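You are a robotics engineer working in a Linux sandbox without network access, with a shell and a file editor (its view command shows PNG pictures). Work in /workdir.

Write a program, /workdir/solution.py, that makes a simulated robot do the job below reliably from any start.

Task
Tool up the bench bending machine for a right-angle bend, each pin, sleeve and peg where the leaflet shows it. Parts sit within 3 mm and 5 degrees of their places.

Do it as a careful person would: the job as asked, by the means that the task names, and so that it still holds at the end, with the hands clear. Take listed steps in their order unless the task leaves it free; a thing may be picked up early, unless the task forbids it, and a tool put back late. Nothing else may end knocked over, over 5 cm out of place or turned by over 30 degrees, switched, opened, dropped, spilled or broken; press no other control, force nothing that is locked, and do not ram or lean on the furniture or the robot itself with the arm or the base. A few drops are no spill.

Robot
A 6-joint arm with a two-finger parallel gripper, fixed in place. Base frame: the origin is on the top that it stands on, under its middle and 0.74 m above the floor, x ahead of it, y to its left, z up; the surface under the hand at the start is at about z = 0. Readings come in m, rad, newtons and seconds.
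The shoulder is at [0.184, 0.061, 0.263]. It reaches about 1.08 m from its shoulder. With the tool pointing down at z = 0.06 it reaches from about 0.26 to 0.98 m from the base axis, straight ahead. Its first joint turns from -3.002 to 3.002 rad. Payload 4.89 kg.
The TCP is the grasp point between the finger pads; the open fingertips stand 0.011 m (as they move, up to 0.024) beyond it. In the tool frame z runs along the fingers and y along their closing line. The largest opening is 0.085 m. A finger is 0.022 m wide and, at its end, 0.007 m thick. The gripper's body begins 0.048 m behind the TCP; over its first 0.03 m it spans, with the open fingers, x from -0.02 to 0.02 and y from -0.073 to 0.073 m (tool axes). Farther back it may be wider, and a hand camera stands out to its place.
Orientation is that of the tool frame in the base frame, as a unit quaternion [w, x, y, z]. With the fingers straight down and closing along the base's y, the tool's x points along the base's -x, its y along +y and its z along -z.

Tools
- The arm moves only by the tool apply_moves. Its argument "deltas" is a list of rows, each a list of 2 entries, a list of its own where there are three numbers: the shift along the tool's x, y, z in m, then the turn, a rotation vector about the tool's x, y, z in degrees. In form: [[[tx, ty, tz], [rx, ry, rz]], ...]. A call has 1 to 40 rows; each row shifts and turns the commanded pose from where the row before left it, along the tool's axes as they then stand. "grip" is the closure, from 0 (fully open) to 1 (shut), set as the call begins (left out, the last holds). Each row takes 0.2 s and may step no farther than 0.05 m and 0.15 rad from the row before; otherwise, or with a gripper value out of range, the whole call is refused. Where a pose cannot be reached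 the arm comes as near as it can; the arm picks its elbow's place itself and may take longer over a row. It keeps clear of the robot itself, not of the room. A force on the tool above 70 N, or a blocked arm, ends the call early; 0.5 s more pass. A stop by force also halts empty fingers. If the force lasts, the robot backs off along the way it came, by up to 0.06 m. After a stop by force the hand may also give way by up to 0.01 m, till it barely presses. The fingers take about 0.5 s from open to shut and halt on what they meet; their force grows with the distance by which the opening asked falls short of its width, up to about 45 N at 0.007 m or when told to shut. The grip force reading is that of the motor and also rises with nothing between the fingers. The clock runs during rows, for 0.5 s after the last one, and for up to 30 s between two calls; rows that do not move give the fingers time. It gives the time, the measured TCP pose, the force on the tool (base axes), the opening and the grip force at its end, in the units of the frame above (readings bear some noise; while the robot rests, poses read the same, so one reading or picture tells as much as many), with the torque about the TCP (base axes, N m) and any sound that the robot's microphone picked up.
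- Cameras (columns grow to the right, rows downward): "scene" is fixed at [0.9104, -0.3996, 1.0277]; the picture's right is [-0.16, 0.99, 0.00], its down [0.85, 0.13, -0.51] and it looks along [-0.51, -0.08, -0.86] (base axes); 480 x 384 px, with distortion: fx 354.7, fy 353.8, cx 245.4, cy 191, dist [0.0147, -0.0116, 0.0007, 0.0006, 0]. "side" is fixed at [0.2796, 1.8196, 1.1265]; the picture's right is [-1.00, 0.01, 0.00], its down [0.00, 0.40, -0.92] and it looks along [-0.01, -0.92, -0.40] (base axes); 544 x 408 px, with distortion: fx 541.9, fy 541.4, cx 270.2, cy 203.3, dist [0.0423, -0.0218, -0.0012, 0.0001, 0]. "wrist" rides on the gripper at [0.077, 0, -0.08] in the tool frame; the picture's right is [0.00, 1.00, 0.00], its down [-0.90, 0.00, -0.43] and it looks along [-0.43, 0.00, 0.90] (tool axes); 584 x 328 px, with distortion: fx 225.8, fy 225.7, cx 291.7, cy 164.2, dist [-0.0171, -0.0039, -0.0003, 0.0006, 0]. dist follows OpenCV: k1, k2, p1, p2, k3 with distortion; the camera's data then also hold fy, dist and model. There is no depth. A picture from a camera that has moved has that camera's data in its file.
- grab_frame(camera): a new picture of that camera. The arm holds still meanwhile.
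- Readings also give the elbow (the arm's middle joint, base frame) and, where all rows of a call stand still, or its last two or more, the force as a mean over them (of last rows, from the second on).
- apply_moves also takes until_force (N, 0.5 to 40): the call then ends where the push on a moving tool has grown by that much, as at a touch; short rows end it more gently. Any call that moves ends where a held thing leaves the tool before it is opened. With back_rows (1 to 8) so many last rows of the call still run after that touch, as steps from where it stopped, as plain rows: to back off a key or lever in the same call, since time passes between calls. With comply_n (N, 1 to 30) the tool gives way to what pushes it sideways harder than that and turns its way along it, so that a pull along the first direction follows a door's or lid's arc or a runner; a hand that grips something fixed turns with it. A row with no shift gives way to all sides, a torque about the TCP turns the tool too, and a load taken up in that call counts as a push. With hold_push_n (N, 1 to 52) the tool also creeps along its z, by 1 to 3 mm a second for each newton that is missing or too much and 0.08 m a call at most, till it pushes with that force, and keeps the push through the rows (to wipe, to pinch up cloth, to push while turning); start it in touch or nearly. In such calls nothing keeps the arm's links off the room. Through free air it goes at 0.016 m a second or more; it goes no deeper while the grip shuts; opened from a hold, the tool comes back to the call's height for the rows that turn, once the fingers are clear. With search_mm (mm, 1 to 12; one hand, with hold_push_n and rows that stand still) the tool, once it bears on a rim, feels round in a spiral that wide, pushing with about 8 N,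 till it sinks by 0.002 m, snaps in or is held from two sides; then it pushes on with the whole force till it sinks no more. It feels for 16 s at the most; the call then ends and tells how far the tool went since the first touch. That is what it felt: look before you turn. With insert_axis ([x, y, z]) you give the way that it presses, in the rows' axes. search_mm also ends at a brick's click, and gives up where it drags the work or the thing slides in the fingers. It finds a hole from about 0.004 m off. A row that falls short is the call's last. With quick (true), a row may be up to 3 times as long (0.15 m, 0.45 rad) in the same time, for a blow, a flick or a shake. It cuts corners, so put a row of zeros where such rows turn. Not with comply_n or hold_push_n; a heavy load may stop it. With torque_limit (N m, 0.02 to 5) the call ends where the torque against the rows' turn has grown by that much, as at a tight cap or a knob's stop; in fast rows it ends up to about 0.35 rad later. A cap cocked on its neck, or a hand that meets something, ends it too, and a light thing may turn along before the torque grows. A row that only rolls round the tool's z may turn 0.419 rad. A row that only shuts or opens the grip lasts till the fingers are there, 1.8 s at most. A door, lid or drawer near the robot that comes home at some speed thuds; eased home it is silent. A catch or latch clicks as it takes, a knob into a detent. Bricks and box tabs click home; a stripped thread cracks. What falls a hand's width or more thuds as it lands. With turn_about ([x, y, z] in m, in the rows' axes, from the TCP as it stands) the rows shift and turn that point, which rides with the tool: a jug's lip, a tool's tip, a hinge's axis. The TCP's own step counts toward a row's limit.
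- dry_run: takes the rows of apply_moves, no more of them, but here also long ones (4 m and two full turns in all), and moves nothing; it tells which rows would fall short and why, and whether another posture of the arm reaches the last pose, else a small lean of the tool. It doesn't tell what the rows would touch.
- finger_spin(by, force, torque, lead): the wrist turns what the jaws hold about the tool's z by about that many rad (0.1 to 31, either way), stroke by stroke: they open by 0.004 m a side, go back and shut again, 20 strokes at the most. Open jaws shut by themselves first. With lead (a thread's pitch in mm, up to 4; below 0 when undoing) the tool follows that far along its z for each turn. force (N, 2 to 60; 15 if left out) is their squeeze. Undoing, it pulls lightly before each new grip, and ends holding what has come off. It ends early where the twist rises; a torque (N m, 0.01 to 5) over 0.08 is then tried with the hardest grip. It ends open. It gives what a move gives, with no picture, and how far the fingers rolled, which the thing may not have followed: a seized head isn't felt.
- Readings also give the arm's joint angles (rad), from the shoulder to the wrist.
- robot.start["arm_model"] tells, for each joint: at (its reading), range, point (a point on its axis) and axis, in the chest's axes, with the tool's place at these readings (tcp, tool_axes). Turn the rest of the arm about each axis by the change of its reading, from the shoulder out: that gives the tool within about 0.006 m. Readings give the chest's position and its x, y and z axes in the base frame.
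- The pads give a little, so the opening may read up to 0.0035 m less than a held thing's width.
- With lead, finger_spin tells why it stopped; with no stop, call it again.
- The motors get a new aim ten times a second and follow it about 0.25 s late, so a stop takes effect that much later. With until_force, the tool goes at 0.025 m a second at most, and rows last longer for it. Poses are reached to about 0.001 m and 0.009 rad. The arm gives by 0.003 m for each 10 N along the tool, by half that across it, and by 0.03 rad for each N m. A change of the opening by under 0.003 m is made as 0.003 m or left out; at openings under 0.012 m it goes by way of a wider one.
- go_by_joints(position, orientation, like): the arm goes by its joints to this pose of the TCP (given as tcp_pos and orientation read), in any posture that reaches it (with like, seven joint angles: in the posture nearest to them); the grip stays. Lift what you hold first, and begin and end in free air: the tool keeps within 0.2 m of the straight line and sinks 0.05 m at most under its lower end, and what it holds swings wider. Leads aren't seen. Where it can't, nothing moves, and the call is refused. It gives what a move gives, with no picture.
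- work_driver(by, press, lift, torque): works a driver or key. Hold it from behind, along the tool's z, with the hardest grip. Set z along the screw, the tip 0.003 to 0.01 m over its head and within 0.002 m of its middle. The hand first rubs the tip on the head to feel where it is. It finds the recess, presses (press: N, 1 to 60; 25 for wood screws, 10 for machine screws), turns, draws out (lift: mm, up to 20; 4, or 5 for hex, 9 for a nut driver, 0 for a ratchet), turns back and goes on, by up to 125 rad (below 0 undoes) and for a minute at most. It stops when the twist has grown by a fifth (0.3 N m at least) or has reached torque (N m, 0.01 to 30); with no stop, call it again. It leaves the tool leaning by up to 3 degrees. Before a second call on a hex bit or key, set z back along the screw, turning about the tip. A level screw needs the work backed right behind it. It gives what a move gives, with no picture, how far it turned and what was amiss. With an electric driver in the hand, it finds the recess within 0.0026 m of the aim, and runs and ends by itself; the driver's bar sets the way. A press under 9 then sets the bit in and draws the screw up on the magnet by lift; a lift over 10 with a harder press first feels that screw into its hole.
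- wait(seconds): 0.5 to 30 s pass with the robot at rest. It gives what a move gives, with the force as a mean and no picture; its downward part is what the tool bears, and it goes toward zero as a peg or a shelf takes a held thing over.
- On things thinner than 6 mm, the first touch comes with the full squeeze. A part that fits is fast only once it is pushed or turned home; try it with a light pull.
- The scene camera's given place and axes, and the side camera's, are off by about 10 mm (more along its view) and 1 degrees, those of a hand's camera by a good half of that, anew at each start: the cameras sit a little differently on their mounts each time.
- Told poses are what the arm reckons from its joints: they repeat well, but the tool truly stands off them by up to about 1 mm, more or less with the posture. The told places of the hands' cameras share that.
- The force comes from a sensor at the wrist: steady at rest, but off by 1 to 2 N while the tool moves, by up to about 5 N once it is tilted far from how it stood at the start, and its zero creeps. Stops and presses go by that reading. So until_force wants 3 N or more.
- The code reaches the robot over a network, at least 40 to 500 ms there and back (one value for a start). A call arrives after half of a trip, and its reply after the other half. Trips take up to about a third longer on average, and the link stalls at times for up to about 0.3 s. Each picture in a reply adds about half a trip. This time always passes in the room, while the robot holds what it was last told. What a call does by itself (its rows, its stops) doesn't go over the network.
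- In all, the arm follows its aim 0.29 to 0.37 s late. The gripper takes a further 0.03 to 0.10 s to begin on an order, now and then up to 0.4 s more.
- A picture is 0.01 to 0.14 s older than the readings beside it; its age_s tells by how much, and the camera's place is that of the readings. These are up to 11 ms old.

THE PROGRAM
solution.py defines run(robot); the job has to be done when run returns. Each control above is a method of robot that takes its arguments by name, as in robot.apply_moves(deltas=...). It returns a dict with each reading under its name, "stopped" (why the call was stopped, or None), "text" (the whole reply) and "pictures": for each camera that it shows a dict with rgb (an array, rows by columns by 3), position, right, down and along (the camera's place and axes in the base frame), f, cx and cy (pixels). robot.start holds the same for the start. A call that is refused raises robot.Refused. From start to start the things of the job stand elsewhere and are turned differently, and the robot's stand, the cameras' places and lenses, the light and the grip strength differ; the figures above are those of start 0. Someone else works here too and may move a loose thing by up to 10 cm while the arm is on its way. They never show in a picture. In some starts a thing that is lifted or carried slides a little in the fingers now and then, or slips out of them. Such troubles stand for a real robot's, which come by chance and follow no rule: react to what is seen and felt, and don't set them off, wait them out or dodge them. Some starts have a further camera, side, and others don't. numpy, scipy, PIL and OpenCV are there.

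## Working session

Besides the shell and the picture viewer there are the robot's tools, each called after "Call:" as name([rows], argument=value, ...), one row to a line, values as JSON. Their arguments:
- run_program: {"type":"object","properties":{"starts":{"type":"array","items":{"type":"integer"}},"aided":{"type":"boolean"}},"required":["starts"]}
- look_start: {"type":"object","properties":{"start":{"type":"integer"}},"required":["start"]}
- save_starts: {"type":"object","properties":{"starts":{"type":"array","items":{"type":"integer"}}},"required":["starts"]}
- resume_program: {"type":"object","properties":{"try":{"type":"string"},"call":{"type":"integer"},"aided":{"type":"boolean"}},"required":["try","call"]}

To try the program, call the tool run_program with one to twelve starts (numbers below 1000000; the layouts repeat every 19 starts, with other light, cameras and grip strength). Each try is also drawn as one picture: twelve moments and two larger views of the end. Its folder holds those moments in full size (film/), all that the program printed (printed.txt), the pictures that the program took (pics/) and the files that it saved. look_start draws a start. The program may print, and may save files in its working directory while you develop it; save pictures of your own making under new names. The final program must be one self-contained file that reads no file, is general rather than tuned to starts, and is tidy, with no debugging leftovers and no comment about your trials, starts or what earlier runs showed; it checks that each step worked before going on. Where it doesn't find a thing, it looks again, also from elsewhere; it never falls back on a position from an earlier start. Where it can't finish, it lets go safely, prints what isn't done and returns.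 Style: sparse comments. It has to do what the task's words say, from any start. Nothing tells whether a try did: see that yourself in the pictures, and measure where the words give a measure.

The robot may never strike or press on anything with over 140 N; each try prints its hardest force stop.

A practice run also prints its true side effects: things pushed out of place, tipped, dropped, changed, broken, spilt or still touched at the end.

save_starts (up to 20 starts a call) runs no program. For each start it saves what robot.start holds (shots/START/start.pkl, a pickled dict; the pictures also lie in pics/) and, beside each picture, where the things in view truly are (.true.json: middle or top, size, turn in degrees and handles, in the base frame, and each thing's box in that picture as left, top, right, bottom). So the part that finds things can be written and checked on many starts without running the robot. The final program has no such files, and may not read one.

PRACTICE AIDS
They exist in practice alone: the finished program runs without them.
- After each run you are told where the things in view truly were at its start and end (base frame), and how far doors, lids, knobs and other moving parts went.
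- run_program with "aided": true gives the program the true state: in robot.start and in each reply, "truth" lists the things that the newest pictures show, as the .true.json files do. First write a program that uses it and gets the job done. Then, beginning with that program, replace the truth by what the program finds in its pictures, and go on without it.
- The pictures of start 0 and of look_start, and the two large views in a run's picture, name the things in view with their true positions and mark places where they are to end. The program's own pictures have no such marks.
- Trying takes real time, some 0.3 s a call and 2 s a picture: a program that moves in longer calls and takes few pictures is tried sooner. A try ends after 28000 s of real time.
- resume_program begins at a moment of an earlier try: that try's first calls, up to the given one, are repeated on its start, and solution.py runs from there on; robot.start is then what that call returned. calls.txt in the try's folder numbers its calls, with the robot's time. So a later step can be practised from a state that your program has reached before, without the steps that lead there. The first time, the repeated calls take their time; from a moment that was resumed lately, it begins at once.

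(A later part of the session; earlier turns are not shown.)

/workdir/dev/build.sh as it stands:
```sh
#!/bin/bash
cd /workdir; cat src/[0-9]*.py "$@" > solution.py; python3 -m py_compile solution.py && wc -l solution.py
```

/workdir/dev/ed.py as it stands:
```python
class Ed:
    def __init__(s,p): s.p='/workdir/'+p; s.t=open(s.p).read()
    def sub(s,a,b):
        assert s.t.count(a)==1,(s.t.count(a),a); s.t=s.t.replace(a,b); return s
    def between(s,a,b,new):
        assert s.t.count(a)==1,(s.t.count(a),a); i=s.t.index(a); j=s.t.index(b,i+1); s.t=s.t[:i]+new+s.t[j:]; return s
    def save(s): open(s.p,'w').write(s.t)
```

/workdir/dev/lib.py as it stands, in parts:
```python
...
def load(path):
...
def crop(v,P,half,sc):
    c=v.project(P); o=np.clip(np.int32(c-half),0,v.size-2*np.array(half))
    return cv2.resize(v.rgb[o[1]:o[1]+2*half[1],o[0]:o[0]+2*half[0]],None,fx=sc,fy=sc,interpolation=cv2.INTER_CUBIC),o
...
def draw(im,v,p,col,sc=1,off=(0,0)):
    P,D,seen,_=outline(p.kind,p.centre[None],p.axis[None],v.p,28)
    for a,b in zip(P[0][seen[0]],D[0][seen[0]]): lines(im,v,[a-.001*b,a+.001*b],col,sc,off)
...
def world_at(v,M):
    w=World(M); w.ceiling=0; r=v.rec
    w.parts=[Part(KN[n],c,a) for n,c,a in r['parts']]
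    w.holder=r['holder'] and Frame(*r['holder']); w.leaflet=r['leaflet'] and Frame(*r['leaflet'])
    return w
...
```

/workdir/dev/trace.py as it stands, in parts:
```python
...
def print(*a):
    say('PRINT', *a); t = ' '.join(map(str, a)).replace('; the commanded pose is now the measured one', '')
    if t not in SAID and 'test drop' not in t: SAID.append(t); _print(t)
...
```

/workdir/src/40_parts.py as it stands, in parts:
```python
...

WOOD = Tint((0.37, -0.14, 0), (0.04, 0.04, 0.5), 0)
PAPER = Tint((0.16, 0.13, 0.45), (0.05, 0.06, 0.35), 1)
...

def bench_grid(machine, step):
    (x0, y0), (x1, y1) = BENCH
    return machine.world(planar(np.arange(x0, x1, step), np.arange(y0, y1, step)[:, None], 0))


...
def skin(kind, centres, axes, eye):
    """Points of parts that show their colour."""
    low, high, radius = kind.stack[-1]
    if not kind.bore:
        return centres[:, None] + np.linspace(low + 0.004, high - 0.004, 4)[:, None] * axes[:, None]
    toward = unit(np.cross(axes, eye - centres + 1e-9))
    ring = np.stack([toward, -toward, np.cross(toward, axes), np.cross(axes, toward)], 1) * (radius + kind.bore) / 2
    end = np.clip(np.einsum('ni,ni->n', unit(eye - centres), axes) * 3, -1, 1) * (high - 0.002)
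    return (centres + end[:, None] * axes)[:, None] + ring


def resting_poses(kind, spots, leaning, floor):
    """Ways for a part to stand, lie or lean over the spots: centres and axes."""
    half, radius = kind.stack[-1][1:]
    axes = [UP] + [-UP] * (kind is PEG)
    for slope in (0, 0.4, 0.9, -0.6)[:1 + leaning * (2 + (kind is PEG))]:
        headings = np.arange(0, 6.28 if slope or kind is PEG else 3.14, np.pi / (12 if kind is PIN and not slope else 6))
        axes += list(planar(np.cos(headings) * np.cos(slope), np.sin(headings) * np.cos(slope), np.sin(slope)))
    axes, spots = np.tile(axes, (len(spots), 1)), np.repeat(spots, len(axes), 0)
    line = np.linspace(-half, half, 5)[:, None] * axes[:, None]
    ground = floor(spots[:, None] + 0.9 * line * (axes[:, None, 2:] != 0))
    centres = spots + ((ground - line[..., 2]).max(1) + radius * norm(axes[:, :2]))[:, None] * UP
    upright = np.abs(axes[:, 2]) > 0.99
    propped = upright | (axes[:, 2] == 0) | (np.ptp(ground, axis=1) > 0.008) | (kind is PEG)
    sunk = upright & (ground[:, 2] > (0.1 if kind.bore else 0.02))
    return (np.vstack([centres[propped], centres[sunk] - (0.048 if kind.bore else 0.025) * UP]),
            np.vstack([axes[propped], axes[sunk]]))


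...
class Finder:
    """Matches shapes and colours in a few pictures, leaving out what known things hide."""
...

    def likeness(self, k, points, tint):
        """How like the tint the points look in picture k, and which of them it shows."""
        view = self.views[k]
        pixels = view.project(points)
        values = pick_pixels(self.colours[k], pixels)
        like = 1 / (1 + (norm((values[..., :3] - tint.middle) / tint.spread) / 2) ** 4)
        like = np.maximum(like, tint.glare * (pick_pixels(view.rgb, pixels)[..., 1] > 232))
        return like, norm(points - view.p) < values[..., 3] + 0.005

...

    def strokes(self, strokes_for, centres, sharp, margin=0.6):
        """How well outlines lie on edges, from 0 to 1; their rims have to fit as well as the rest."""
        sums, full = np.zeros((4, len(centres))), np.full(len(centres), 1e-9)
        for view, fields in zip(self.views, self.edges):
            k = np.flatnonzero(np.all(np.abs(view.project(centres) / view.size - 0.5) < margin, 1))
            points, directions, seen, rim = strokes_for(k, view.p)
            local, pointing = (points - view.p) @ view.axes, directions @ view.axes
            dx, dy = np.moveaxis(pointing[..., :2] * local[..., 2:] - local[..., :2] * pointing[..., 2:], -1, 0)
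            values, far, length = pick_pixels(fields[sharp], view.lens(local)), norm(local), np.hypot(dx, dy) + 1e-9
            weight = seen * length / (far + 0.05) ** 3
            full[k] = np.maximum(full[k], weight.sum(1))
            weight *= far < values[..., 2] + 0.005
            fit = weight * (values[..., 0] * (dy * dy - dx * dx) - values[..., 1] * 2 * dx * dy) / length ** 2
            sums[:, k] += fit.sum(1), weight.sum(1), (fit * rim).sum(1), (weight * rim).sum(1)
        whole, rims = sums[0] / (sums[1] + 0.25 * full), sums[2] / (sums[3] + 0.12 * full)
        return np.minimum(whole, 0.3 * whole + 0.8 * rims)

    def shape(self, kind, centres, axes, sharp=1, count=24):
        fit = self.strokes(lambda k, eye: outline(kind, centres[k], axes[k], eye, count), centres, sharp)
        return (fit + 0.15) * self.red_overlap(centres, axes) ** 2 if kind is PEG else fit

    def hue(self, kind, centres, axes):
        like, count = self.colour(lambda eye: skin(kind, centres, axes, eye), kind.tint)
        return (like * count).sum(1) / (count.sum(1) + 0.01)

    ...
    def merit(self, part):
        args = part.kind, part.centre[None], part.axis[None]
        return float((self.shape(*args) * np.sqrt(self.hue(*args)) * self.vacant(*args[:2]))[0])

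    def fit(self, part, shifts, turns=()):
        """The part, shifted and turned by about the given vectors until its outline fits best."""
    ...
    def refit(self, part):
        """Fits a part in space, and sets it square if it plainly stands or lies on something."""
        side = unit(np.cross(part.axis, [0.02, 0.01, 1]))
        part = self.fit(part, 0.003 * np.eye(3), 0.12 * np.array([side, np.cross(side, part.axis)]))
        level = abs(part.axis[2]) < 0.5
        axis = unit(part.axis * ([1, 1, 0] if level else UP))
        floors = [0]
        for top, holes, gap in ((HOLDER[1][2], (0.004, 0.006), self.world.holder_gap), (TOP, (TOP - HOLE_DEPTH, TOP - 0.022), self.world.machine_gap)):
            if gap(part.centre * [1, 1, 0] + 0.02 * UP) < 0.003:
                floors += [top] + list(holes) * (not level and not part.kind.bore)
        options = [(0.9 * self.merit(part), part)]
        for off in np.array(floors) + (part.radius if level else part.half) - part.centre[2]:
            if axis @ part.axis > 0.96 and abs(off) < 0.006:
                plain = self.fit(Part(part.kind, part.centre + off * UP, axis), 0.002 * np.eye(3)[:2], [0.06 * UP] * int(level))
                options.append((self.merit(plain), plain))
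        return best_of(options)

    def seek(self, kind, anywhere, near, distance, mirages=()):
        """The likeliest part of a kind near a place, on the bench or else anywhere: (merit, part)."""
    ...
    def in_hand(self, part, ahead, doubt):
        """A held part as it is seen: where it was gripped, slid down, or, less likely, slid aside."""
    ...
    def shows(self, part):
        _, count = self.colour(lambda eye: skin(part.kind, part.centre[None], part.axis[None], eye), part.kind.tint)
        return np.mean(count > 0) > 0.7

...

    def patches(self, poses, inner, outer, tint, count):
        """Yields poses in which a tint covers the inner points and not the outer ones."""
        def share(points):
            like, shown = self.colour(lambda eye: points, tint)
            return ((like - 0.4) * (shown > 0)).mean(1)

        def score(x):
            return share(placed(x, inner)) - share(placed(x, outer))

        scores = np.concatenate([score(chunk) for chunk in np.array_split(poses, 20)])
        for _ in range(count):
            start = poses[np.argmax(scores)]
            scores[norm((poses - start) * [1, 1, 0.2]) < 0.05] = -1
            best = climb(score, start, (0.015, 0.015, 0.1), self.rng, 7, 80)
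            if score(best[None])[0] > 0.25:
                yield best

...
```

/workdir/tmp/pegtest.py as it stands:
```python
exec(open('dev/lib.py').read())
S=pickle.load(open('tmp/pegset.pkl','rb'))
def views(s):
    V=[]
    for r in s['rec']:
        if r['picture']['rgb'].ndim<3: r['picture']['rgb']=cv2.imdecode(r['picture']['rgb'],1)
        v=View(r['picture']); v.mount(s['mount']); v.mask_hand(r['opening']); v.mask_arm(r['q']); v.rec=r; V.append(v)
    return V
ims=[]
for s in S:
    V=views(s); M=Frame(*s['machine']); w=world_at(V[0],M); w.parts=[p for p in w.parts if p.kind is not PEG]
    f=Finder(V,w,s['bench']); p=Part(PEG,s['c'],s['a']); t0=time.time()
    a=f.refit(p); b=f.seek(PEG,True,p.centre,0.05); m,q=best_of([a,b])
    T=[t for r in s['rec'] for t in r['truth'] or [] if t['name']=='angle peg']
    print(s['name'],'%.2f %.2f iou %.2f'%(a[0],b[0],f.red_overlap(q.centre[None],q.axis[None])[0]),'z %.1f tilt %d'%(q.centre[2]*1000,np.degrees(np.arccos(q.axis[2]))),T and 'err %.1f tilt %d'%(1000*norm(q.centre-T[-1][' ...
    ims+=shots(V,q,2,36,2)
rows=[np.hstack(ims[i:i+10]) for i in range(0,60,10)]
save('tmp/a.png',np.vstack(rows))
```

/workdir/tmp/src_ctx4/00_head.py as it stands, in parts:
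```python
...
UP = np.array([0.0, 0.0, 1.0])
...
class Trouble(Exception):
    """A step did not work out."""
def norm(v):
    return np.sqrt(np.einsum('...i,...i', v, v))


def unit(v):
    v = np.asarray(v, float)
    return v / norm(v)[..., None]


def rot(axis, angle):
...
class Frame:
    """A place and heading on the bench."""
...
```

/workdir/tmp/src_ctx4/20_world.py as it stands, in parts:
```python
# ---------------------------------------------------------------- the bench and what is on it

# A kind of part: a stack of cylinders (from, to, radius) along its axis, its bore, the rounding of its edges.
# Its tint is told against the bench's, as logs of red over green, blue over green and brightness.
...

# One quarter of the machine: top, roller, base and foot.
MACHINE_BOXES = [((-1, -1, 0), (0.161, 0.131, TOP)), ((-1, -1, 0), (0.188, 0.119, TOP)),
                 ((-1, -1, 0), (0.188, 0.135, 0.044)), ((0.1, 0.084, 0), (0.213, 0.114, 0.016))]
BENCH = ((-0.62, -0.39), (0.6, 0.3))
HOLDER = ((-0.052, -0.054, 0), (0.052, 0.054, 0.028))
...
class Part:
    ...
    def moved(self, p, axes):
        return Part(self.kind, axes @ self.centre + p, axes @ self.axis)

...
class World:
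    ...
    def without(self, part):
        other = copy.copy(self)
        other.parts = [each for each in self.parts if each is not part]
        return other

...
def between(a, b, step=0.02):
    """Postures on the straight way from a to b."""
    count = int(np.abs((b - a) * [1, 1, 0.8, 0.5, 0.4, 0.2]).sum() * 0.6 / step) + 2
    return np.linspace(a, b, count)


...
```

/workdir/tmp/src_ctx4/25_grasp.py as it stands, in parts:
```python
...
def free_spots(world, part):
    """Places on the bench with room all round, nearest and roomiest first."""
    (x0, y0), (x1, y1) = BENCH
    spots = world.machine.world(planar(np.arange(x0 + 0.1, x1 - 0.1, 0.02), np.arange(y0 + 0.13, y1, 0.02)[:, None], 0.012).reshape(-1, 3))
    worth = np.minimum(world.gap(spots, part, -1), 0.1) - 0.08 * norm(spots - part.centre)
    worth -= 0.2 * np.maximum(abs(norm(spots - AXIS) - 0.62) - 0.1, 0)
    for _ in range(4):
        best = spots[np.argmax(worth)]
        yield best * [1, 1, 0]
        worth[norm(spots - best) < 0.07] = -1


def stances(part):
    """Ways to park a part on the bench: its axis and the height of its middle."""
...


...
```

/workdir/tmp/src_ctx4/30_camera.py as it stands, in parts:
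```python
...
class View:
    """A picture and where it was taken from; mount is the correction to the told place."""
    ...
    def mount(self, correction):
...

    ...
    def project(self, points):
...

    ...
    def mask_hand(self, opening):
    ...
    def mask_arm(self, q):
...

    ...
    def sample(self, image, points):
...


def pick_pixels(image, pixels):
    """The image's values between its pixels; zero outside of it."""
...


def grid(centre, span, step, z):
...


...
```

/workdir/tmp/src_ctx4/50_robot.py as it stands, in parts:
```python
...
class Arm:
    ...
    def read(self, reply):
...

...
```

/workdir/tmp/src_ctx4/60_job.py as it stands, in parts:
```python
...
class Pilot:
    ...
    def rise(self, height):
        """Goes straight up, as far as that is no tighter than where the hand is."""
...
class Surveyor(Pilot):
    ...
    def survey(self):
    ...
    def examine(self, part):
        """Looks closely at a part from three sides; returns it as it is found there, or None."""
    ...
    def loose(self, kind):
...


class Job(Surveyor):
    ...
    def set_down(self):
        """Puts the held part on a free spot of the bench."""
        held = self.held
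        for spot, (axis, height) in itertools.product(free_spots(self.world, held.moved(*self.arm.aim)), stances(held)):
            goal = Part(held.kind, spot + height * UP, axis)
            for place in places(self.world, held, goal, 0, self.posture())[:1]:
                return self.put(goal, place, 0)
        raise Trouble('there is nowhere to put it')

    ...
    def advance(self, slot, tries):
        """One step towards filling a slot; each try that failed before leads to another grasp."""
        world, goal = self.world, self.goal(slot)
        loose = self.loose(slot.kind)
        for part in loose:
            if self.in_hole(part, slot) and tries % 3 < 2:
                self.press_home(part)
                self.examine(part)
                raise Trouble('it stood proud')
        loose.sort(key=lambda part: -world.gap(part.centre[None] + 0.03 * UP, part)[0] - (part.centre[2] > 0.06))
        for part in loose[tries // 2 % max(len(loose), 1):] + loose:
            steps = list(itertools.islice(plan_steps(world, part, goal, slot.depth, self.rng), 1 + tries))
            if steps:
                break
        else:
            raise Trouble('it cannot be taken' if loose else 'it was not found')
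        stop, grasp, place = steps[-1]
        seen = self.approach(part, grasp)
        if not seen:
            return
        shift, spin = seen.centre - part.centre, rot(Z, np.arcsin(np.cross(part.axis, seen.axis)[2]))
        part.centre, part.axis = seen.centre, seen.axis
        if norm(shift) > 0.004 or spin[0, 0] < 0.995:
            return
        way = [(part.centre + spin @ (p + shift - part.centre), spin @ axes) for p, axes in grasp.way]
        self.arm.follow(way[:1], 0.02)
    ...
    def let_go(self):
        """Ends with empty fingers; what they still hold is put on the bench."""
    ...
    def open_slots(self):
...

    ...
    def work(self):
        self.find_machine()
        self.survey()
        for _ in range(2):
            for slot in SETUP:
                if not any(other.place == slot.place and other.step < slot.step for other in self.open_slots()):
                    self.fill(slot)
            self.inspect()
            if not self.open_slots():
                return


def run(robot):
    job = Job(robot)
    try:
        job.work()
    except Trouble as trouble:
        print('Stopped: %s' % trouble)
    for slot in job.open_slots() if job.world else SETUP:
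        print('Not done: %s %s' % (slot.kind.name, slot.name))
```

View /workdir/tmp/a.png

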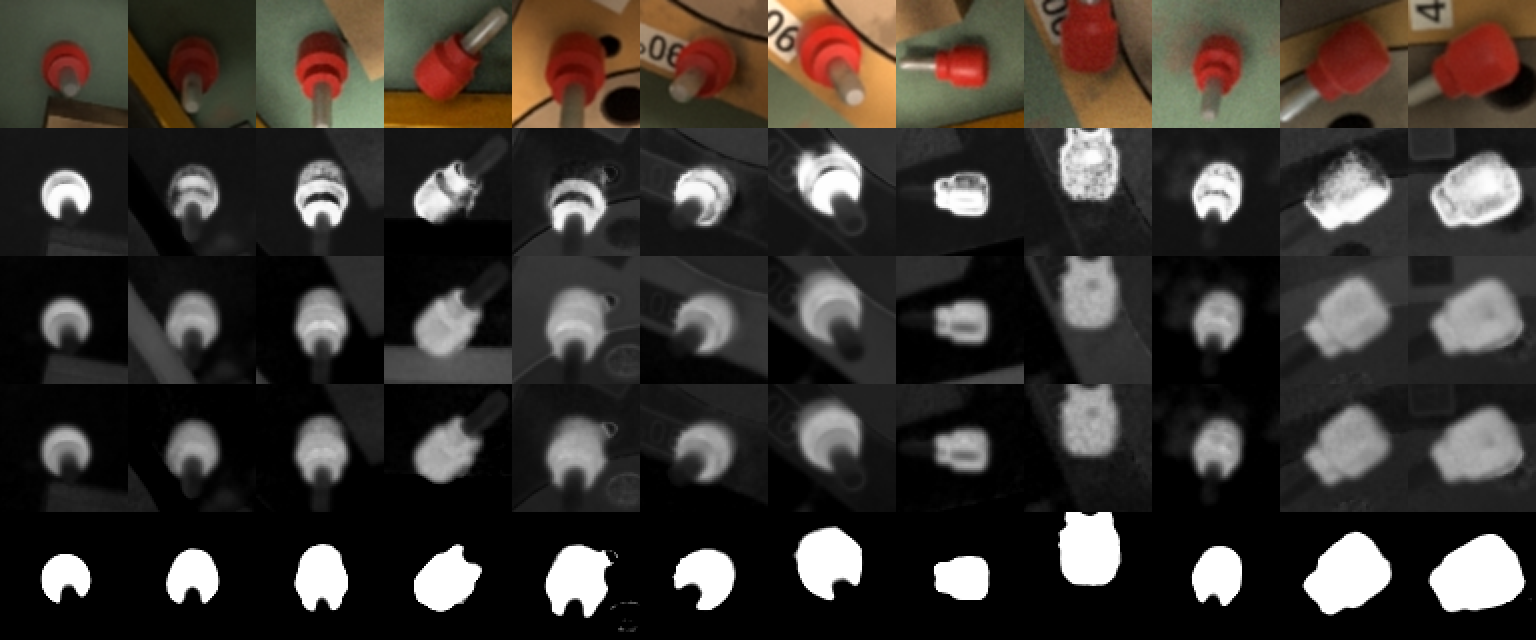

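```bash
cd /workdir && export OMP_NUM_THREADS=1 OPENBLAS_NUM_THREADS=1 && cat > tmp/e1.py <<'E'
import sys; sys.path.insert(0,'dev')
from ed import Ed
e=Ed('src/20_world.py')
e.between("# A kind of part: a stack","# One quarter",'''def tint(middle, spread, glare=0):
    """A measure of likeness for pixels: their logs of red over green, blue over green and brightness, less the bench's."""
    return lambda logs, glaring: np.maximum(1 / (1 + (norm((logs - middle) / spread) / 2) ** 4), glare * glaring)


def redness(logs, _):
    return np.clip(4 * logs[..., 0] + 3.2 * np.minimum(logs[..., 1], 0) - 2, 0, 1)


# A kind of part: a stack of cylinders (from, to, radius) along its axis, its bore, the rounding of its ends.
Kind = namedtuple('Kind', 'name stack bore fillet colour')
PIN = Kind('pin', ((-0.039, 0.039, 0.0098),), 0, 0.002, tint((0.15, 0.08, 0), (0.055, 0.09, 0.7), 0.7))
STOP = Kind('stop sleeve', ((-0.019, 0.019, 0.019),), 0.0115, 0.001, tint((0.17, 0.12, -0.65), (0.05, 0.06, 0.3)))
ROLLER = Kind('bright roller', ((-0.015, 0.015, 0.019),), 0.0115, 0.001, tint((0.15, 0.13, 0.3), (0.05, 0.07, 0.35), 0.7))
FORMER = Kind('large former', ((-0.015, 0.015, 0.029),), 0.0115, 0.001, tint((0.29, -0.38, 0.2), (0.07, 0.11, 0.7), 0.6))
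PEG = Kind('angle peg', ((-0.024, -0.002, 0.004), (-0.002, 0.005, 0.008), (0.005, 0.024, 0.011)), 0, 0.005, redness)

''')
e.sub("BENCH = ((-0.62, -0.39), (0.6, 0.3))","BENCH = ((-0.66, -0.39), (0.6, 0.39))")
e.sub("# ---------------------------------------------------------------- the bench and what is on it\n","# ---------------------------------------------------------------- the bench and what is on it\n\n")
e.save()
e=Ed('src/25_grasp.py')
e.sub("np.arange(x0 + 0.1, x1 - 0.1, 0.02), np.arange(y0 + 0.13, y1, 0.02)","np.arange(x0 + 0.14, x1 - 0.1, 0.02), np.arange(y0 + 0.13, y1 - 0.1, 0.02)")
e.save()
e=Ed('src/40_parts.py')
e.between("WOOD = Tint","\n\ndef bench_grid",'''WOOD = tint((0.37, -0.14, 0), (0.04, 0.04, 0.5))
PAPER = tint((0.16, 0.13, 0.45), (0.05, 0.06, 0.35), 1)
BARE = tint((0, 0, 0), (0.035, 0.04, 1))
''')
e.between("    def likeness(self, k","    def strokes(",'''    def likeness(self, k, points, colour):
        """How like the colour the points look in picture k, and which of them it shows."""
        view = self.views[k]
        pixels = view.project(points)
        values = pick_pixels(self.colours[k], pixels)
        return colour(values[..., :3], pick_pixels(view.rgb, pixels)[..., 1] > 232), norm(points - view.p) < values[..., 3] + 0.005

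    def colour(self, points_for, colour):
        """Likeness at the points, averaged over the pictures that show them, and how many do."""
        total, count = 0, 0
        for k, view in enumerate(self.views):
            like, shown = self.likeness(k, points_for(view.p), colour)
            total, count = total + shown * like, count + shown
        return total / (count + 0.05), count

    def red_overlap(self, centres, axes):
        """How well the red patch in the pictures coincides with the head and collar of pegs, from 0 to 1."""
        u, v, _ = grid((0, 0), 0.021, 0.003, 0).reshape(-1, 3).dot(rot(Z, 0.4)).T
        heads, sums = centres + 0.012 * axes, np.zeros((2, len(centres)))
        for k, view in enumerate(self.views):
            n = np.flatnonzero(view.shows(view.project(heads)))
            sight = heads[n] - view.p
            across = unit(np.cross(sight, axes[n]) + 1e-9)
            ahead = np.cross(across, unit(sight))
            sin, cos = (np.einsum('ni,ni->n', way, axes[n])[:, None] for way in (ahead, unit(sight)))
            shank, collar, head = ((np.abs(v) < radius) & (np.abs(u - ((low + high) / 2 - 0.012) * sin) - (high - low) / 2 * sin
                                                           < np.abs(cos) * np.sqrt(np.abs(radius ** 2 - v ** 2)))
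                                   for low, high, radius in PEG.stack)
            inside = (collar | head) & ~(shank & (cos > 0))
            red, shown = self.likeness(k, heads[n, None] + u[:, None] * ahead[:, None] + v[:, None] * across[:, None], redness)
            sums[:, n] += np.sum([red * inside, np.maximum(red, inside & shown)], 2) / norm(sight) ** 2
        return sums[0] / (sums[1] + 1)

''')
e.t=e.t.replace('kind.tint','kind.colour').replace("outer, tint, count","outer, colour, count").replace("in which a tint covers","in which a colour covers").replace("lambda eye: points, tint)","lambda eye: points, colour)")
e.sub("(fit + 0.15) * self.red_overlap(centres, axes) ** 2","(fit + 0.15) * (self.red_overlap(centres, axes) / 0.9) ** 3")
e.save()
E
python3 tmp/e1.py; grep -n "Tint\|\.tint\b" src/*.py; python3 tmp/pegtest.py
```

```text
017/48 v12 0.30 0.30 iou 0.79 z 25.4 tilt 177 [] 1.4s
018/42 v12 0.29 0.29 iou 0.80 z 25.9 tilt 178 [] 1.0s
018/42 v45 0.36 0.36 iou 0.88 z 11.0 tilt 90 [] 1.5s
018/42 v53 0.50 0.50 iou 0.91 z 11.0 tilt 90 [] 1.6s
018/49 v12 0.58 0.57 iou 0.89 z 29.6 tilt 2 [] 1.2s
018/55 v51 0.48 0.48 iou 0.88 z 11.0 tilt 90 [] 1.2s
018/67 v12 0.22 0.22 iou 0.72 z 25.5 tilt 179 [] 1.1s
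018/67 v118 0.49 0.47 iou 0.91 z 11.0 tilt 90 [] 1.1s
018/67 v141 0.48 0.48 iou 0.93 z 11.0 tilt 90 [] 1.5s
019/57 v103 0.21 0.26 iou 0.78 z 97.8 tilt 179 [] 1.5s
019/57 v108 0.23 0.25 iou 0.77 z 98.1 tilt 174 [] 1.6s
019/57 v116 0.20 0.20 iou 0.76 z 71.0 tilt 7 [] 1.3s
019/57 v121 0.24 0.25 iou 0.76 z 97.5 tilt 178 [] 1.5s
019/58 v114 0.37 0.37 iou 0.86 z 11.0 tilt 90 [] 1.6s
019/58 v120 0.39 0.39 iou 0.87 z 11.0 tilt 90 [] 1.2s
019/59 v122 0.18 0.34 iou 0.89 z 84.3 tilt 100 [] 1.8s
019/59 v131 0.18 0.34 iou 0.88 z 80.6 tilt 85 [] 1.6s
019/59 v161 0.27 0.27 iou 0.78 z 25.6 tilt 179 [] 1.0s
019/60 v89 0.30 0.30 iou 0.88 z 83.0 tilt 90 err 0.6 tilt 90 1.9s
019/60 v99 0.42 0.40 iou 0.91 z 8.4 tilt 75 err 1.3 tilt 76 1.6s
019/61 v12 0.00 0.11 iou 0.70 z 11.9 tilt 93 err 18.7 tilt 180 1.6s
019/61 v101 0.47 0.47 iou 0.89 z 11.0 tilt 90 err 0.3 tilt 90 1.6s
019/61 v109 0.37 0.37 iou 0.89 z 11.0 tilt 90 err 0.5 tilt 90 1.6s
019/61 v115 0.51 0.51 iou 0.91 z 11.0 tilt 90 err 0.5 tilt 90 1.6s
019/61 v155 0.13 0.50 iou 0.89 z 10.2 tilt 79 err 1.7 tilt 76 1.1s
019/61 v176 0.00 0.49 iou 0.93 z 11.4 tilt 82 err 3.1 tilt 76 1.0s
019/61 v186 0.00 0.39 iou 0.88 z 10.5 tilt 82 err 2.3 tilt 76 1.5s
019/61 v224 0.11 0.49 iou 0.91 z 10.3 tilt 80 err 1.9 tilt 76 1.1s
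019/61 v232 0.00 0.42 iou 0.88 z 11.0 tilt 90 err 2.7 tilt 76 1.1s
019/62 v129 0.42 0.40 iou 0.90 z 81.0 tilt 76 [] 2.0s
```

View /workdir/tmp/a.png

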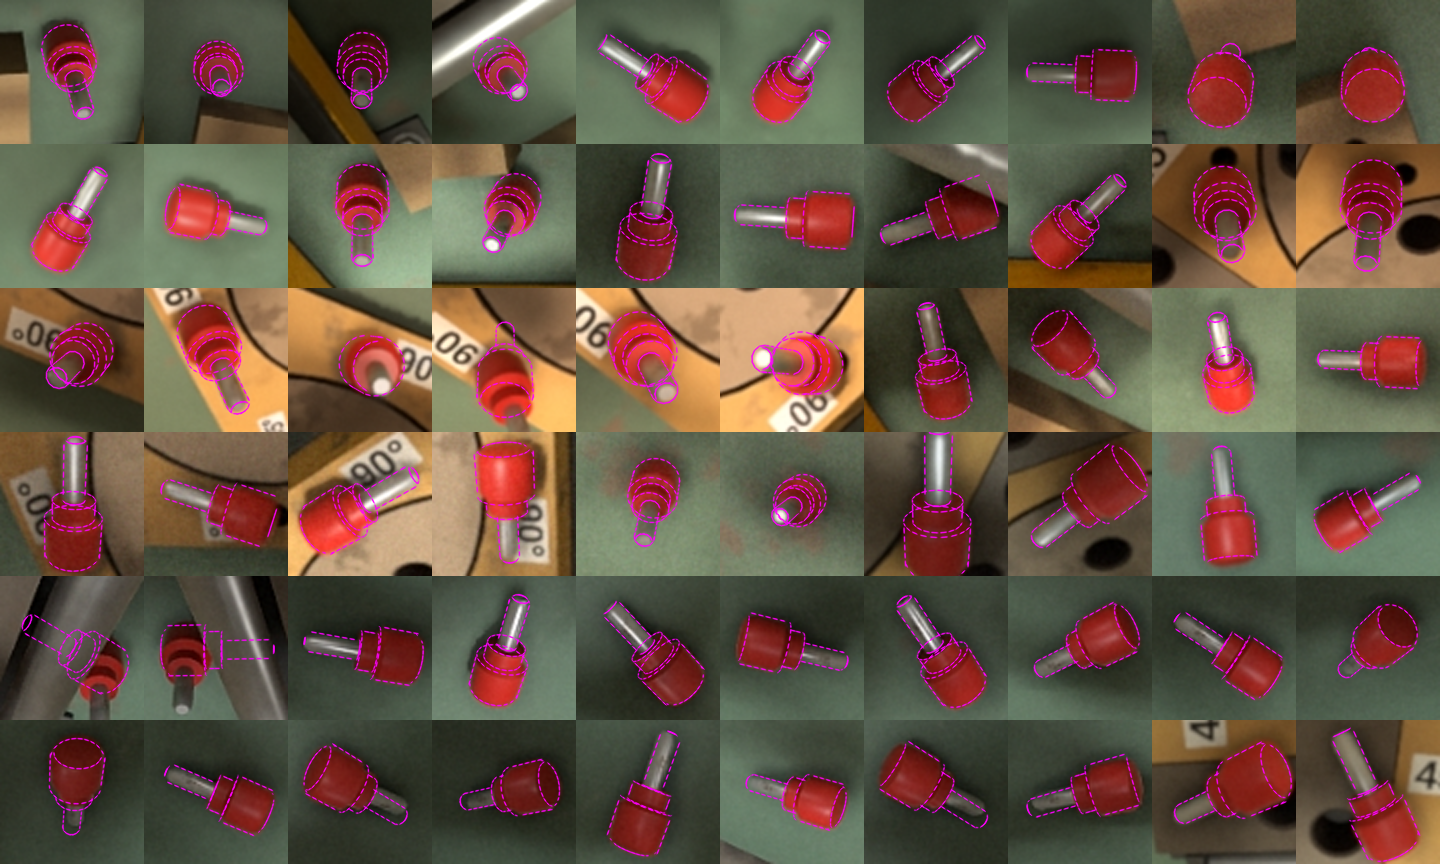

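```bash
cd /workdir && export OMP_NUM_THREADS=1 OPENBLAS_NUM_THREADS=1 && cat > tmp/e1.py <<'E'
import sys; sys.path.insert(0,'dev')
from ed import Ed
e=Ed('src/40_parts.py')
e.between("    if not kind.bore:\n        return centres[:, None] + np.linspace(low + 0.004","\n\ndef resting_poses",'''    if kind is PIN:
        return centres[:, None] + np.linspace(low + 0.004, high - 0.004, 4)[:, None] * axes[:, None]
    toward = unit(np.cross(axes, eye - centres + 1e-9))
    ring = np.stack([toward, -toward, np.cross(toward, axes), np.cross(axes, toward)], 1)
    if kind is PEG:
        return (centres + 0.012 * axes)[:, None] + 0.007 * ring
    end = np.clip(np.einsum('ni,ni->n', unit(eye - centres), axes) * 3, -1, 1) * (high - 0.002)
    return (centres + end[:, None] * axes)[:, None] + (radius + kind.bore) / 2 * ring
''')
e.between("            shank, collar, head = ","            red, shown",'''            tip, shank, collar, head = ((np.abs(v) < radius) & (np.abs(u - ((low + high) / 2 - 0.012) * sin) - (high - low) / 2 * sin
                                                                < np.abs(cos) * np.sqrt(np.abs(radius ** 2 - v ** 2)))
                                        for low, high, radius in ((-0.024, -0.01, 0.004), *PEG.stack))
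            inside = (collar | head) & ~(tip & (cos > 0))
''')
e.sub("np.sum([red * inside, np.maximum(red, inside & shown)], 2)","np.sum([red * inside, np.maximum(red, inside & shown)] * (tip | ~shank | (cos < 0)), 2)")
e.save()
E
python3 tmp/e1.py; python3 tmp/pegtest.py | awk '{printf "%s | ", $0; if (NR%2==0) print ""}'; cat > tmp/a.py <<'E'
exec(open('tmp/pegtest.py').read().split('ims=[]')[0])
ims=[]
for i in (0,6,9,11,17):
    s=S[i]; V=views(s); M=Frame(*s['machine']); w=world_at(V[0],M); w.parts=[p for p in w.parts if p.kind is not PEG]
    f=Finder(V,w,s['bench']); m,q=f.seek(PEG,True,s['c'],0.05)
    for v in V:
        im,o=crop(v,q.centre+.008*q.axis,(26,26),4); red=redness(v.tints-s['bench'],0)[o[1]:o[1]+52,o[0]:o[0]+52]
        g=cv2.resize(np.repeat(np.uint8(red*160)[...,None],3,2),None,fx=4,fy=4); im=im.copy(); draw(g,v,q,(255,0,255),4,o)
        cv2.putText(g,'%.2f'%Finder([v],w,s['bench']).red_overlap(q.centre[None],q.axis[None])[0],(2,14),0,.5,(255,255,0))
        ims.append(np.vstack([im,g]))
save('tmp/a.png',np.vstack([np.hstack(ims[:7]),np.hstack(ims[7:14])]))
E
python3 tmp/a.py
```

```text
017/48 v12 0.32 0.32 iou 0.82 z 25.4 tilt 177 [] 1.1s | 018/42 v12 0.28 0.28 iou 0.82 z 25.7 tilt 178 [] 0.9s | 
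018/42 v45 0.36 0.36 iou 0.88 z 11.0 tilt 90 [] 1.6s | 018/42 v53 0.51 0.50 iou 0.91 z 11.0 tilt 90 [] 1.6s | 
018/49 v12 0.58 0.57 iou 0.89 z 29.6 tilt 2 [] 1.2s | 018/55 v51 0.48 0.48 iou 0.88 z 11.0 tilt 90 [] 1.2s | 
018/67 v12 0.26 0.26 iou 0.76 z 25.4 tilt 179 [] 1.0s | 018/67 v118 0.49 0.47 iou 0.91 z 11.0 tilt 90 [] 1.2s | 
018/67 v141 0.48 0.48 iou 0.93 z 11.0 tilt 90 [] 1.5s | 019/57 v103 0.20 0.26 iou 0.76 z 96.0 tilt 180 [] 1.5s | 
019/57 v108 0.22 0.26 iou 0.79 z 98.0 tilt 174 [] 1.6s | 019/57 v116 0.22 0.21 iou 0.76 z 71.0 tilt 7 [] 1.2s | 
019/57 v121 0.22 0.25 iou 0.75 z 96.0 tilt 180 [] 1.6s | 019/58 v114 0.37 0.38 iou 0.88 z 11.0 tilt 90 [] 1.5s | 
019/58 v120 0.39 0.39 iou 0.87 z 11.0 tilt 90 [] 1.2s | 019/59 v122 0.18 0.33 iou 0.90 z 84.5 tilt 99 [] 1.8s | 
019/59 v131 0.18 0.35 iou 0.88 z 80.5 tilt 83 [] 1.7s | 019/59 v161 0.29 0.29 iou 0.78 z 24.0 tilt 180 [] 1.1s | 
019/60 v89 0.31 0.31 iou 0.88 z 83.0 tilt 90 err 0.6 tilt 90 1.9s | 019/60 v99 0.41 0.41 iou 0.91 z 8.5 tilt 75 err 1.4 tilt 76 1.6s | 
019/61 v12 0.46 0.46 iou 0.92 z 25.3 tilt 178 err 1.8 tilt 180 0.9s | 019/61 v101 0.47 0.47 iou 0.89 z 11.0 tilt 90 err 0.4 tilt 90 1.6s | 
019/61 v109 0.37 0.37 iou 0.89 z 11.0 tilt 90 err 0.5 tilt 90 1.6s | 019/61 v115 0.51 0.51 iou 0.91 z 11.0 tilt 90 err 0.5 tilt 90 1.6s | 
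019/61 v155 0.15 0.57 iou 0.90 z 9.4 tilt 77 err 0.9 tilt 76 1.4s | 019/61 v176 0.00 0.55 iou 0.91 z 10.4 tilt 79 err 1.9 tilt 76 1.1s | 
019/61 v186 0.00 0.39 iou 0.89 z 10.6 tilt 82 err 2.5 tilt 76 1.5s | 019/61 v224 0.11 0.41 iou 0.89 z 10.3 tilt 85 err 1.9 tilt 76 1.1s | 
019/61 v232 0.00 0.41 iou 0.88 z 11.0 tilt 90 err 2.7 tilt 76 1.1s | 019/62 v129 0.40 0.40 iou 0.88 z 80.9 tilt 78 [] 2.0s | 
```

View /workdir/tmp/a.png

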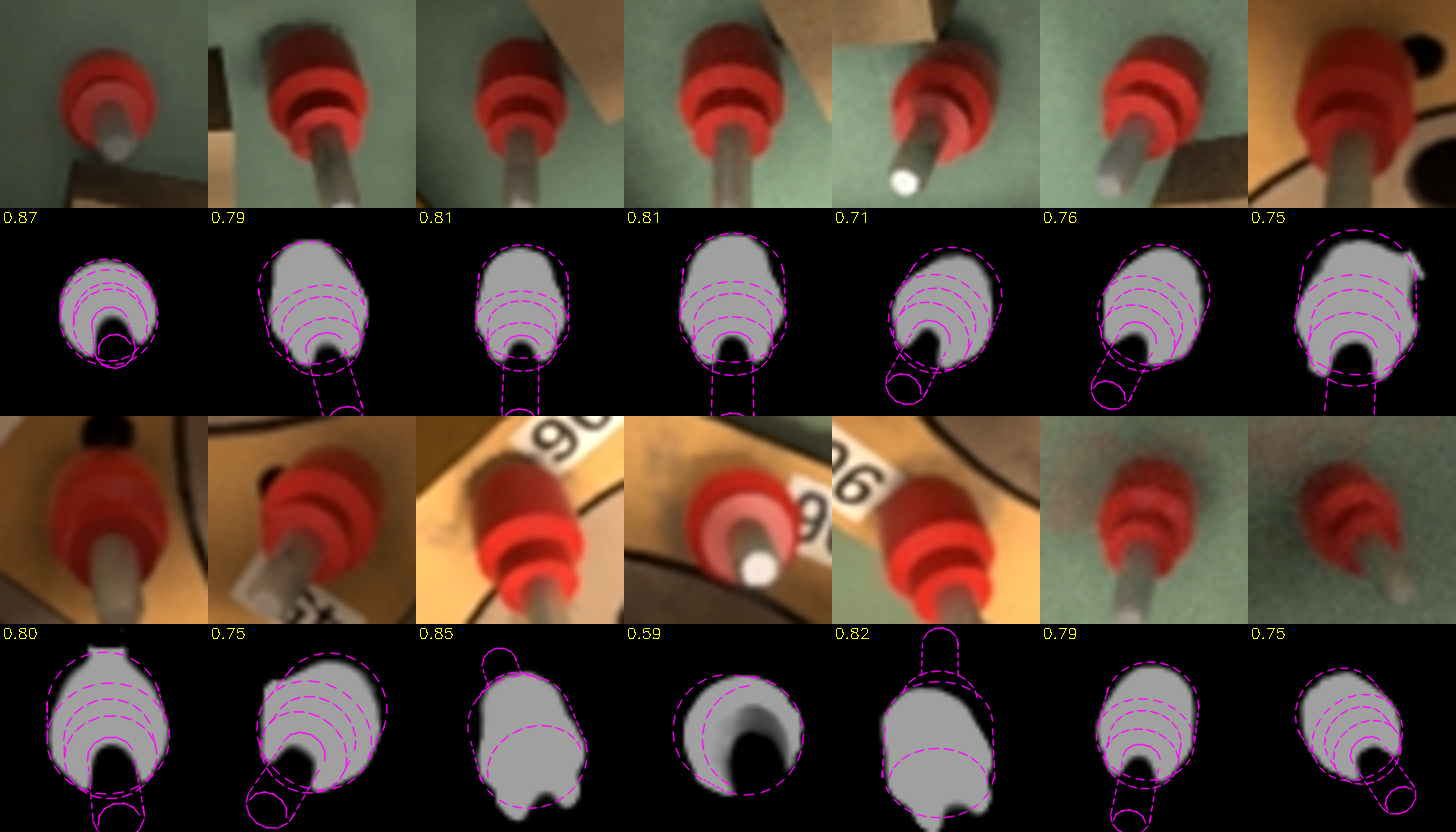

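```bash
cd /workdir && export OMP_NUM_THREADS=1 OPENBLAS_NUM_THREADS=1 && cat > tmp/a.py <<'E'
exec(open('tmp/pegtest.py').read().split('ims=[]')[0])
# side-on views of lying pegs: half width of the red mask along the axis
prof=[]; hs=np.arange(-0.005,0.0281,0.001)
for s in S:
    V=views(s); M=Frame(*s['machine']); w=world_at(V[0],M); w.parts=[p for p in w.parts if p.kind is not PEG]
    f=Finder(V,w,s['bench']); m,q=f.seek(PEG,True,s['c'],0.05)
    if m<.35: continue
    for v in V:
        sight=unit(q.centre+.012*q.axis-v.p)
        if abs(sight@q.axis)<.15:
            a=unit(np.cross(sight,q.axis)); vs=np.arange(-.015,.01501,.0002)
            P=q.centre+hs[:,None,None]*q.axis+vs[:,None]*a
            r=redness(v.sample(v.tints,P)-s['bench'],0); prof.append(r.sum(1)*.1)
print(len(prof)); print(dict(zip((hs*1000).round().astype(int).tolist(),np.median(prof,0).round(1).tolist())))
E
python3 tmp/a.py
```

```text
10
{-5: 0.0, -4: 0.0, -3: 1.899999976158142, -2: 7.099999904632568, -1: 7.699999809265137, 0: 8.0, 1: 8.100000381469727, 2: 8.100000381469727, 3: 8.100000381469727, 4: 8.399999618530273, 5: 9.100000381469727, 6: 9.899999618530273, 7: 10.5, 8: 10.899999618530273, 9: 10.899999618530273, 10: 10.899999618530273, 11: 11.0, 12: 10.899999618530273, 13: 10.899999618530273, 14: 10.899999618530273, 15: 10.899999618530273, 16: 10.899999618530273, 17: 10.899999618530273, 18: 10.899999618530273, 19: 10.800000190734863, 20: 10.600000381469727, 21: 10.300000190734863, 22: 9.699999809265137, 23: 8.600000381469727, 24: 6.0, 25: 0.4000000059604645, 26: 0.0, 27: 0.0, 28: 0.0}
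```

```bash
cd /workdir && export OMP_NUM_THREADS=1 OPENBLAS_NUM_THREADS=1 && cat > tmp/e1.py <<'E'
import sys; sys.path.insert(0,'dev')
from ed import Ed
e=Ed('src/40_parts.py')
e.between("    def red_overlap(","    def strokes(",'''    def red_overlap(self, centres, axes):
        """How well the red patch in the pictures coincides with the head and collar of pegs, from 0 to 1."""
        def shadow(low, high, radius):
            beyond = np.abs(u - ((low + high) / 2 - 0.012) * sin) - (high - low) / 2 * sin
            return (np.abs(v) < radius) & (beyond < np.abs(cos) * np.sqrt(np.abs(radius ** 2 - v ** 2)))

        u, v, _ = rot(Z, 0.4) @ grid((0, 0), 0.021, 0.003, 0).reshape(-1, 3).T
        heads, sums = centres + 0.012 * axes, np.zeros((2, len(centres)))
        for k, view in enumerate(self.views):
            n = np.flatnonzero(view.shows(view.project(heads)))
            sight = heads[n] - view.p
            across = unit(np.cross(sight, axes[n]) + 1e-9)
            ahead = np.cross(across, unit(sight))
            sin, cos = (np.einsum('ni,ni->n', way, axes[n])[:, None] for way in (ahead, unit(sight)))
            tip, shank = (shadow(-0.024, end, 0.004) & (cos > 0) for end in (-0.008, -0.002))
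            inside = (shadow(-0.002, 0.0235, 0.008) | shadow(0.0065, 0.02, 0.0108)) & ~tip
            red, shown = self.likeness(k, heads[n, None] + u[:, None] * ahead[:, None] + v[:, None] * across[:, None], redness)
            sums[:, n] += np.sum([red * inside, np.maximum(red, inside & shown)] * (tip | ~shank), 2) / norm(sight) ** 2
        return sums[0] / (sums[1] + 1)

''')
e.save()
e=Ed('src/20_world.py')
e.sub("(-0.002, 0.005, 0.008), (0.005, 0.024, 0.011)","(-0.002, 0.006, 0.008), (0.006, 0.024, 0.011)")
e.sub("0) - 2, 0, 1)","0) - 1.9, 0, 1)")
e.save()
E
python3 tmp/e1.py; python3 tmp/pegtest.py | awk '{printf "%s | ", $0; if (NR%2==0) print ""}'
```

```text
017/48 v12 0.47 0.47 iou 0.93 z 25.4 tilt 178 [] 1.1s | 018/42 v12 0.39 0.39 iou 0.92 z 26.2 tilt 179 [] 1.0s | 
018/42 v45 0.50 0.50 iou 0.96 z 11.0 tilt 90 [] 1.8s | 018/42 v53 0.57 0.57 iou 0.93 z 11.0 tilt 90 [] 1.6s | 
018/49 v12 0.70 0.69 iou 0.95 z 30.0 tilt 3 [] 1.0s | 018/55 v51 0.62 0.62 iou 0.95 z 11.0 tilt 90 [] 1.2s | 
018/67 v12 0.38 0.38 iou 0.89 z 26.0 tilt 178 [] 1.0s | 018/67 v118 0.54 0.54 iou 0.92 z 11.0 tilt 90 [] 1.3s | 
018/67 v141 0.52 0.52 iou 0.93 z 11.0 tilt 90 [] 1.5s | 019/57 v103 0.31 0.37 iou 0.89 z 97.6 tilt 178 [] 1.4s | 
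019/57 v108 0.33 0.40 iou 0.91 z 97.9 tilt 175 [] 1.4s | 019/57 v116 0.33 0.45 iou 0.92 z 97.2 tilt 174 [] 1.4s | 
019/57 v121 0.29 0.39 iou 0.90 z 97.7 tilt 178 [] 1.3s | 019/58 v114 0.50 0.50 iou 0.94 z 11.0 tilt 90 [] 1.5s | 
019/58 v120 0.53 0.53 iou 0.96 z 11.0 tilt 90 [] 1.5s | 019/59 v122 0.21 0.39 iou 0.90 z 83.7 tilt 95 [] 2.0s | 
019/59 v131 0.20 0.40 iou 0.93 z 81.1 tilt 85 [] 1.7s | 019/59 v161 0.45 0.45 iou 0.93 z 25.3 tilt 179 [] 1.0s | 
019/60 v89 0.39 0.39 iou 0.92 z 83.0 tilt 90 err 0.7 tilt 90 2.1s | 019/60 v99 0.50 0.50 iou 0.95 z 8.9 tilt 77 err 0.9 tilt 76 2.0s | 
019/61 v12 0.52 0.52 iou 0.94 z 25.3 tilt 179 err 1.7 tilt 180 1.0s | 019/61 v101 0.60 0.60 iou 0.95 z 11.0 tilt 90 err 0.7 tilt 90 1.5s | 
019/61 v109 0.51 0.51 iou 0.95 z 11.0 tilt 90 err 0.6 tilt 90 1.6s | 019/61 v115 0.58 0.58 iou 0.93 z 11.0 tilt 90 err 0.8 tilt 90 1.3s | 
019/61 v155 0.15 0.64 iou 0.95 z 9.5 tilt 80 err 0.6 tilt 76 1.5s | 019/61 v176 0.00 0.62 iou 0.94 z 9.7 tilt 81 err 1.0 tilt 76 1.1s | 
019/61 v186 0.00 0.65 iou 0.95 z 9.5 tilt 77 err 0.8 tilt 76 1.4s | 019/61 v224 0.14 0.65 iou 0.95 z 9.8 tilt 79 err 1.2 tilt 76 1.4s | 
019/61 v232 0.00 0.65 iou 0.95 z 9.0 tilt 76 err 0.8 tilt 76 1.1s | 019/62 v129 0.45 0.45 iou 0.90 z 81.7 tilt 80 [] 1.9s | 
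```

```bash
cd /workdir && export OMP_NUM_THREADS=1 OPENBLAS_NUM_THREADS=1 && cat > tmp/e1.py <<'E'
import sys; sys.path.insert(0,'dev')
from ed import Ed
e=Ed('src/40_parts.py')
e.sub("options = [(0.9 * self.merit(part), part)]","options = [((0.8 if part.kind is PEG else 0.9) * self.merit(part), part)]")
e.save()
E
python3 tmp/e1.py; python3 tmp/pegtest.py | awk '{printf "%s %s %s | ", $4,$8,$10; if (NR%10==0) print ""}'; cat > tmp/a.py <<'E'
exec(open('dev/lib.py').read())
import re
for run in sorted(glob.glob('runs/01[78]_*')):
    d=pickle.load(open(run+'/survey.pkl','rb')); M=Frame(*d['machine']); out=[]
    def view(r):
        r['picture']['rgb']=cv2.imdecode(r['picture']['rgb'],1) if r['picture']['rgb'].ndim<3 else r['picture']['rgb']
        v=View(r['picture']); v.mount(d['mount']); v.mask_hand(r['opening']); v.mask_arm(r['q']); v.rec=r; return v
    for i,r in enumerate(d['rec']):
        if r['held'] and r['held'][0]=='angle peg':
            v=view(r); w=world_at(v,M); f=Finder([v],w,d['bench']); h=Part(PEG,*r['held'][1:]).moved(r['p'],r['axes'])
            s=f.in_hand(h,np.cross(r['axes'][:,1],UP),False); out.append('hand %.2f %s'%(f.merit(s),((s.centre-h.centre)*1000).round(1)))
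    V=[view(r) for r in d['rec'][-4:]]; w=world_at(V[-1],M); p=[p for p in w.parts if p.kind is PEG]
    if p:
        p=p[0]
        for vs in (V[:1],V[1:]):
            f=Finder(vs,w.without(p),d['bench']); s=f.fit(p,0.002*np.eye(3)); out.append('%.2f %s'%(f.merit(s),((s.centre-p.centre)*1000).round(1)))
    print(run[-2:],' | '.join(out))
E
python3 tmp/a.py
```

```text
0.42 25.4 178 | 0.34 26.2 179 | 0.50 11.0 90 | 0.57 11.0 90 | 0.62 30.0 3 | 0.62 11.0 90 | 0.35 24.0 180 | 0.54 11.0 90 | 0.52 11.0 90 | 0.34 96.0 180 | 
0.36 97.9 175 | 0.40 97.2 174 | 0.36 96.0 180 | 0.50 11.0 90 | 0.53 11.0 90 | 0.37 83.0 90 | 0.35 81.1 85 | 0.45 24.0 180 | 0.39 83.0 90 | 0.44 8.9 77 | 
0.50 24.0 180 | 0.60 11.0 90 | 0.51 11.0 90 | 0.58 11.0 90 | 0.57 9.5 80 | 0.55 9.7 81 | 0.58 9.5 77 | 0.58 9.8 79 | 0.58 9.0 76 | 0.40 81.7 80 | 
38 hand 0.44 [1.  0.4 0. ] | 0.64 [ 1.1  0.2 -0.3] | 0.75 [ 0.3 -0.9  1.1]
39 hand 0.48 [-0.2  0.1  0. ] | 0.68 [-1.6 -1.5  0.3] | 0.59 [ 0.1 -1.3  0.7]
40 hand 0.54 [-0.  -0.3  0. ] | 0.69 [ 0.1 -1.1  0.2] | 0.76 [-0.  -0.2  1.2]
41 hand 0.46 [-0. -0.  0.] | 0.71 [ 0.2 -1.1  1.4] | 0.67 [ 0.1 -0.6  1.3]
43 hand 0.47 [-0.4 -0.2  0. ] | 0.67 [-1.1 -0.4  0. ] | 0.54 [ 0.4 -0.1  1.3]
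44 hand 0.49 [0.1 0.  0. ] | 0.61 [-1.6 -0.1 -0.8] | 0.63 [-0.3  0.1  1. ]
45 hand 0.50 [-0.1 -0.3  0. ] | 0.65 [-0.1 -0.4 -0.9] | 0.55 [0.2 0.4 1.3]
46 hand 0.51 [ 0.3 -0.   0. ] | 0.65 [0.  0.3 1.9] | 0.64 [0.1 0.6 0.2]
47 hand 0.44 [0.  0.1 0. ] | 0.70 [-0.1  0.1 -0.4] | 0.76 [-0.2  0.6  1. ]
48 hand 0.44 [0.4 0.4 0. ] | hand 0.31 [-0.   0.4  0. ] | hand 0.44 [0.1 0.3 0. ] | 0.68 [ 0.5 -2.2 -3. ] | 0.65 [-0.6 -0.2  0.8]
42 hand 0.23 [ 0.1 -0.2  0. ] | hand 0.60 [-0.4  0.   0. ] | 0.71 [ 0.4 -0.   1.1] | 0.61 [0.5 0.  0.6]
49 hand 0.48 [-0.2  0.2  0. ] | 0.67 [ 0.1 -0.6  1.3] | 0.70 [ 0.  -0.9  0.3]
50 hand 0.63 [ 0.1 -0.1  0. ] | hand 0.45 [ 0. -0.  0.] | 0.68 [ 1.3 -1.1 -1.4] | 0.73 [-0.3 -0.3  1.7]
51 hand 0.51 [0. 0. 0.] | 0.66 [-0.1 -0.9  1.2] | 0.73 [-0.4 -1.3  1.3]
52 hand 0.47 [ 0.4 -0.3  0. ] | 0.73 [-0.2 -0.4  0.2] | 0.76 [-0.7  0.2  0.8]
53 hand 0.51 [ 0.7 -0.6  0. ] | 0.64 [-2.7  0.2 -1.7] | 0.65 [-0.   0.5  0.8]
54 hand 0.53 [-0.3 -0.4  0. ] | 0.71 [-1.1 -1.5 -0.5] | 0.69 [-0.2 -0.5  0. ]
55 hand 0.56 [-0.3  0.1  0. ] | hand 0.43 [ 0.   0.  -0.5] | 0.74 [ 0.1 -0.4  0.7] | 0.74 [-0.2  0.3  1.5]
56 hand 0.44 [ 0.   0.  -1.8] | hand 0.39 [ 0.   0.  -0.5] | 0.69 [-0.8  0.9 -0.9] | 0.62 [0.7 0.2 0.7]
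67 hand 0.35 [-0.9 -0.8  0. ] | hand 0.22 [0.  0.  0.7] | 0.00 [ 0.  0. -0.] | 0.00 [ 0.  0. -0.]
```

```bash
cd /workdir && cat > tmp/e1.py <<'E'
import sys; sys.path.insert(0,'dev')
from ed import Ed
e=Ed('src/60_job.py')
e.sub("""        held = self.held
        for spot, (axis, height) in itertools.product(free_spots(self.world, held.moved(*self.arm.aim)), stances(held)):
""","""        held = self.held
        spots = free_spots(self.world, held.moved(*self.arm.aim))
        for (axis, height), spot in itertools.product(stances(held) + [(UP, held.half)], spots):
""")
e.sub("""        else:
            raise Trouble('it cannot be taken' if loose else 'it was not found')
""","""        else:
            for part in loose:
                self.examine(part)
            raise Trouble('it cannot be taken' if loose else 'it was not found')
""")
e.sub("""        for part in loose[tries // 2 % max(len(loose), 1):] + loose:
""","""        first = tries // 2 % max(len(loose), 1)
        for part in loose[first:] + loose[:first]:
""")
e.sub("""            if not self.open_slots():
                return

""","""            if not self.open_slots():
                return

    def withdraw(self):
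        if self.sightings:
            self.let_go()
            self.rise(0.1)

""")
e.sub("""    try:
        job.work()
    except Trouble as trouble:
        print('Stopped: %s' % trouble)
""","""    for stage in (job.work, job.withdraw):
        try:
            stage()
        except Trouble as trouble:
            print('Stopped: %s' % trouble)
""")
e.save()
E
python3 tmp/e1.py; dev/build.sh dev/trace.py
```

```text
1907 solution.py
```

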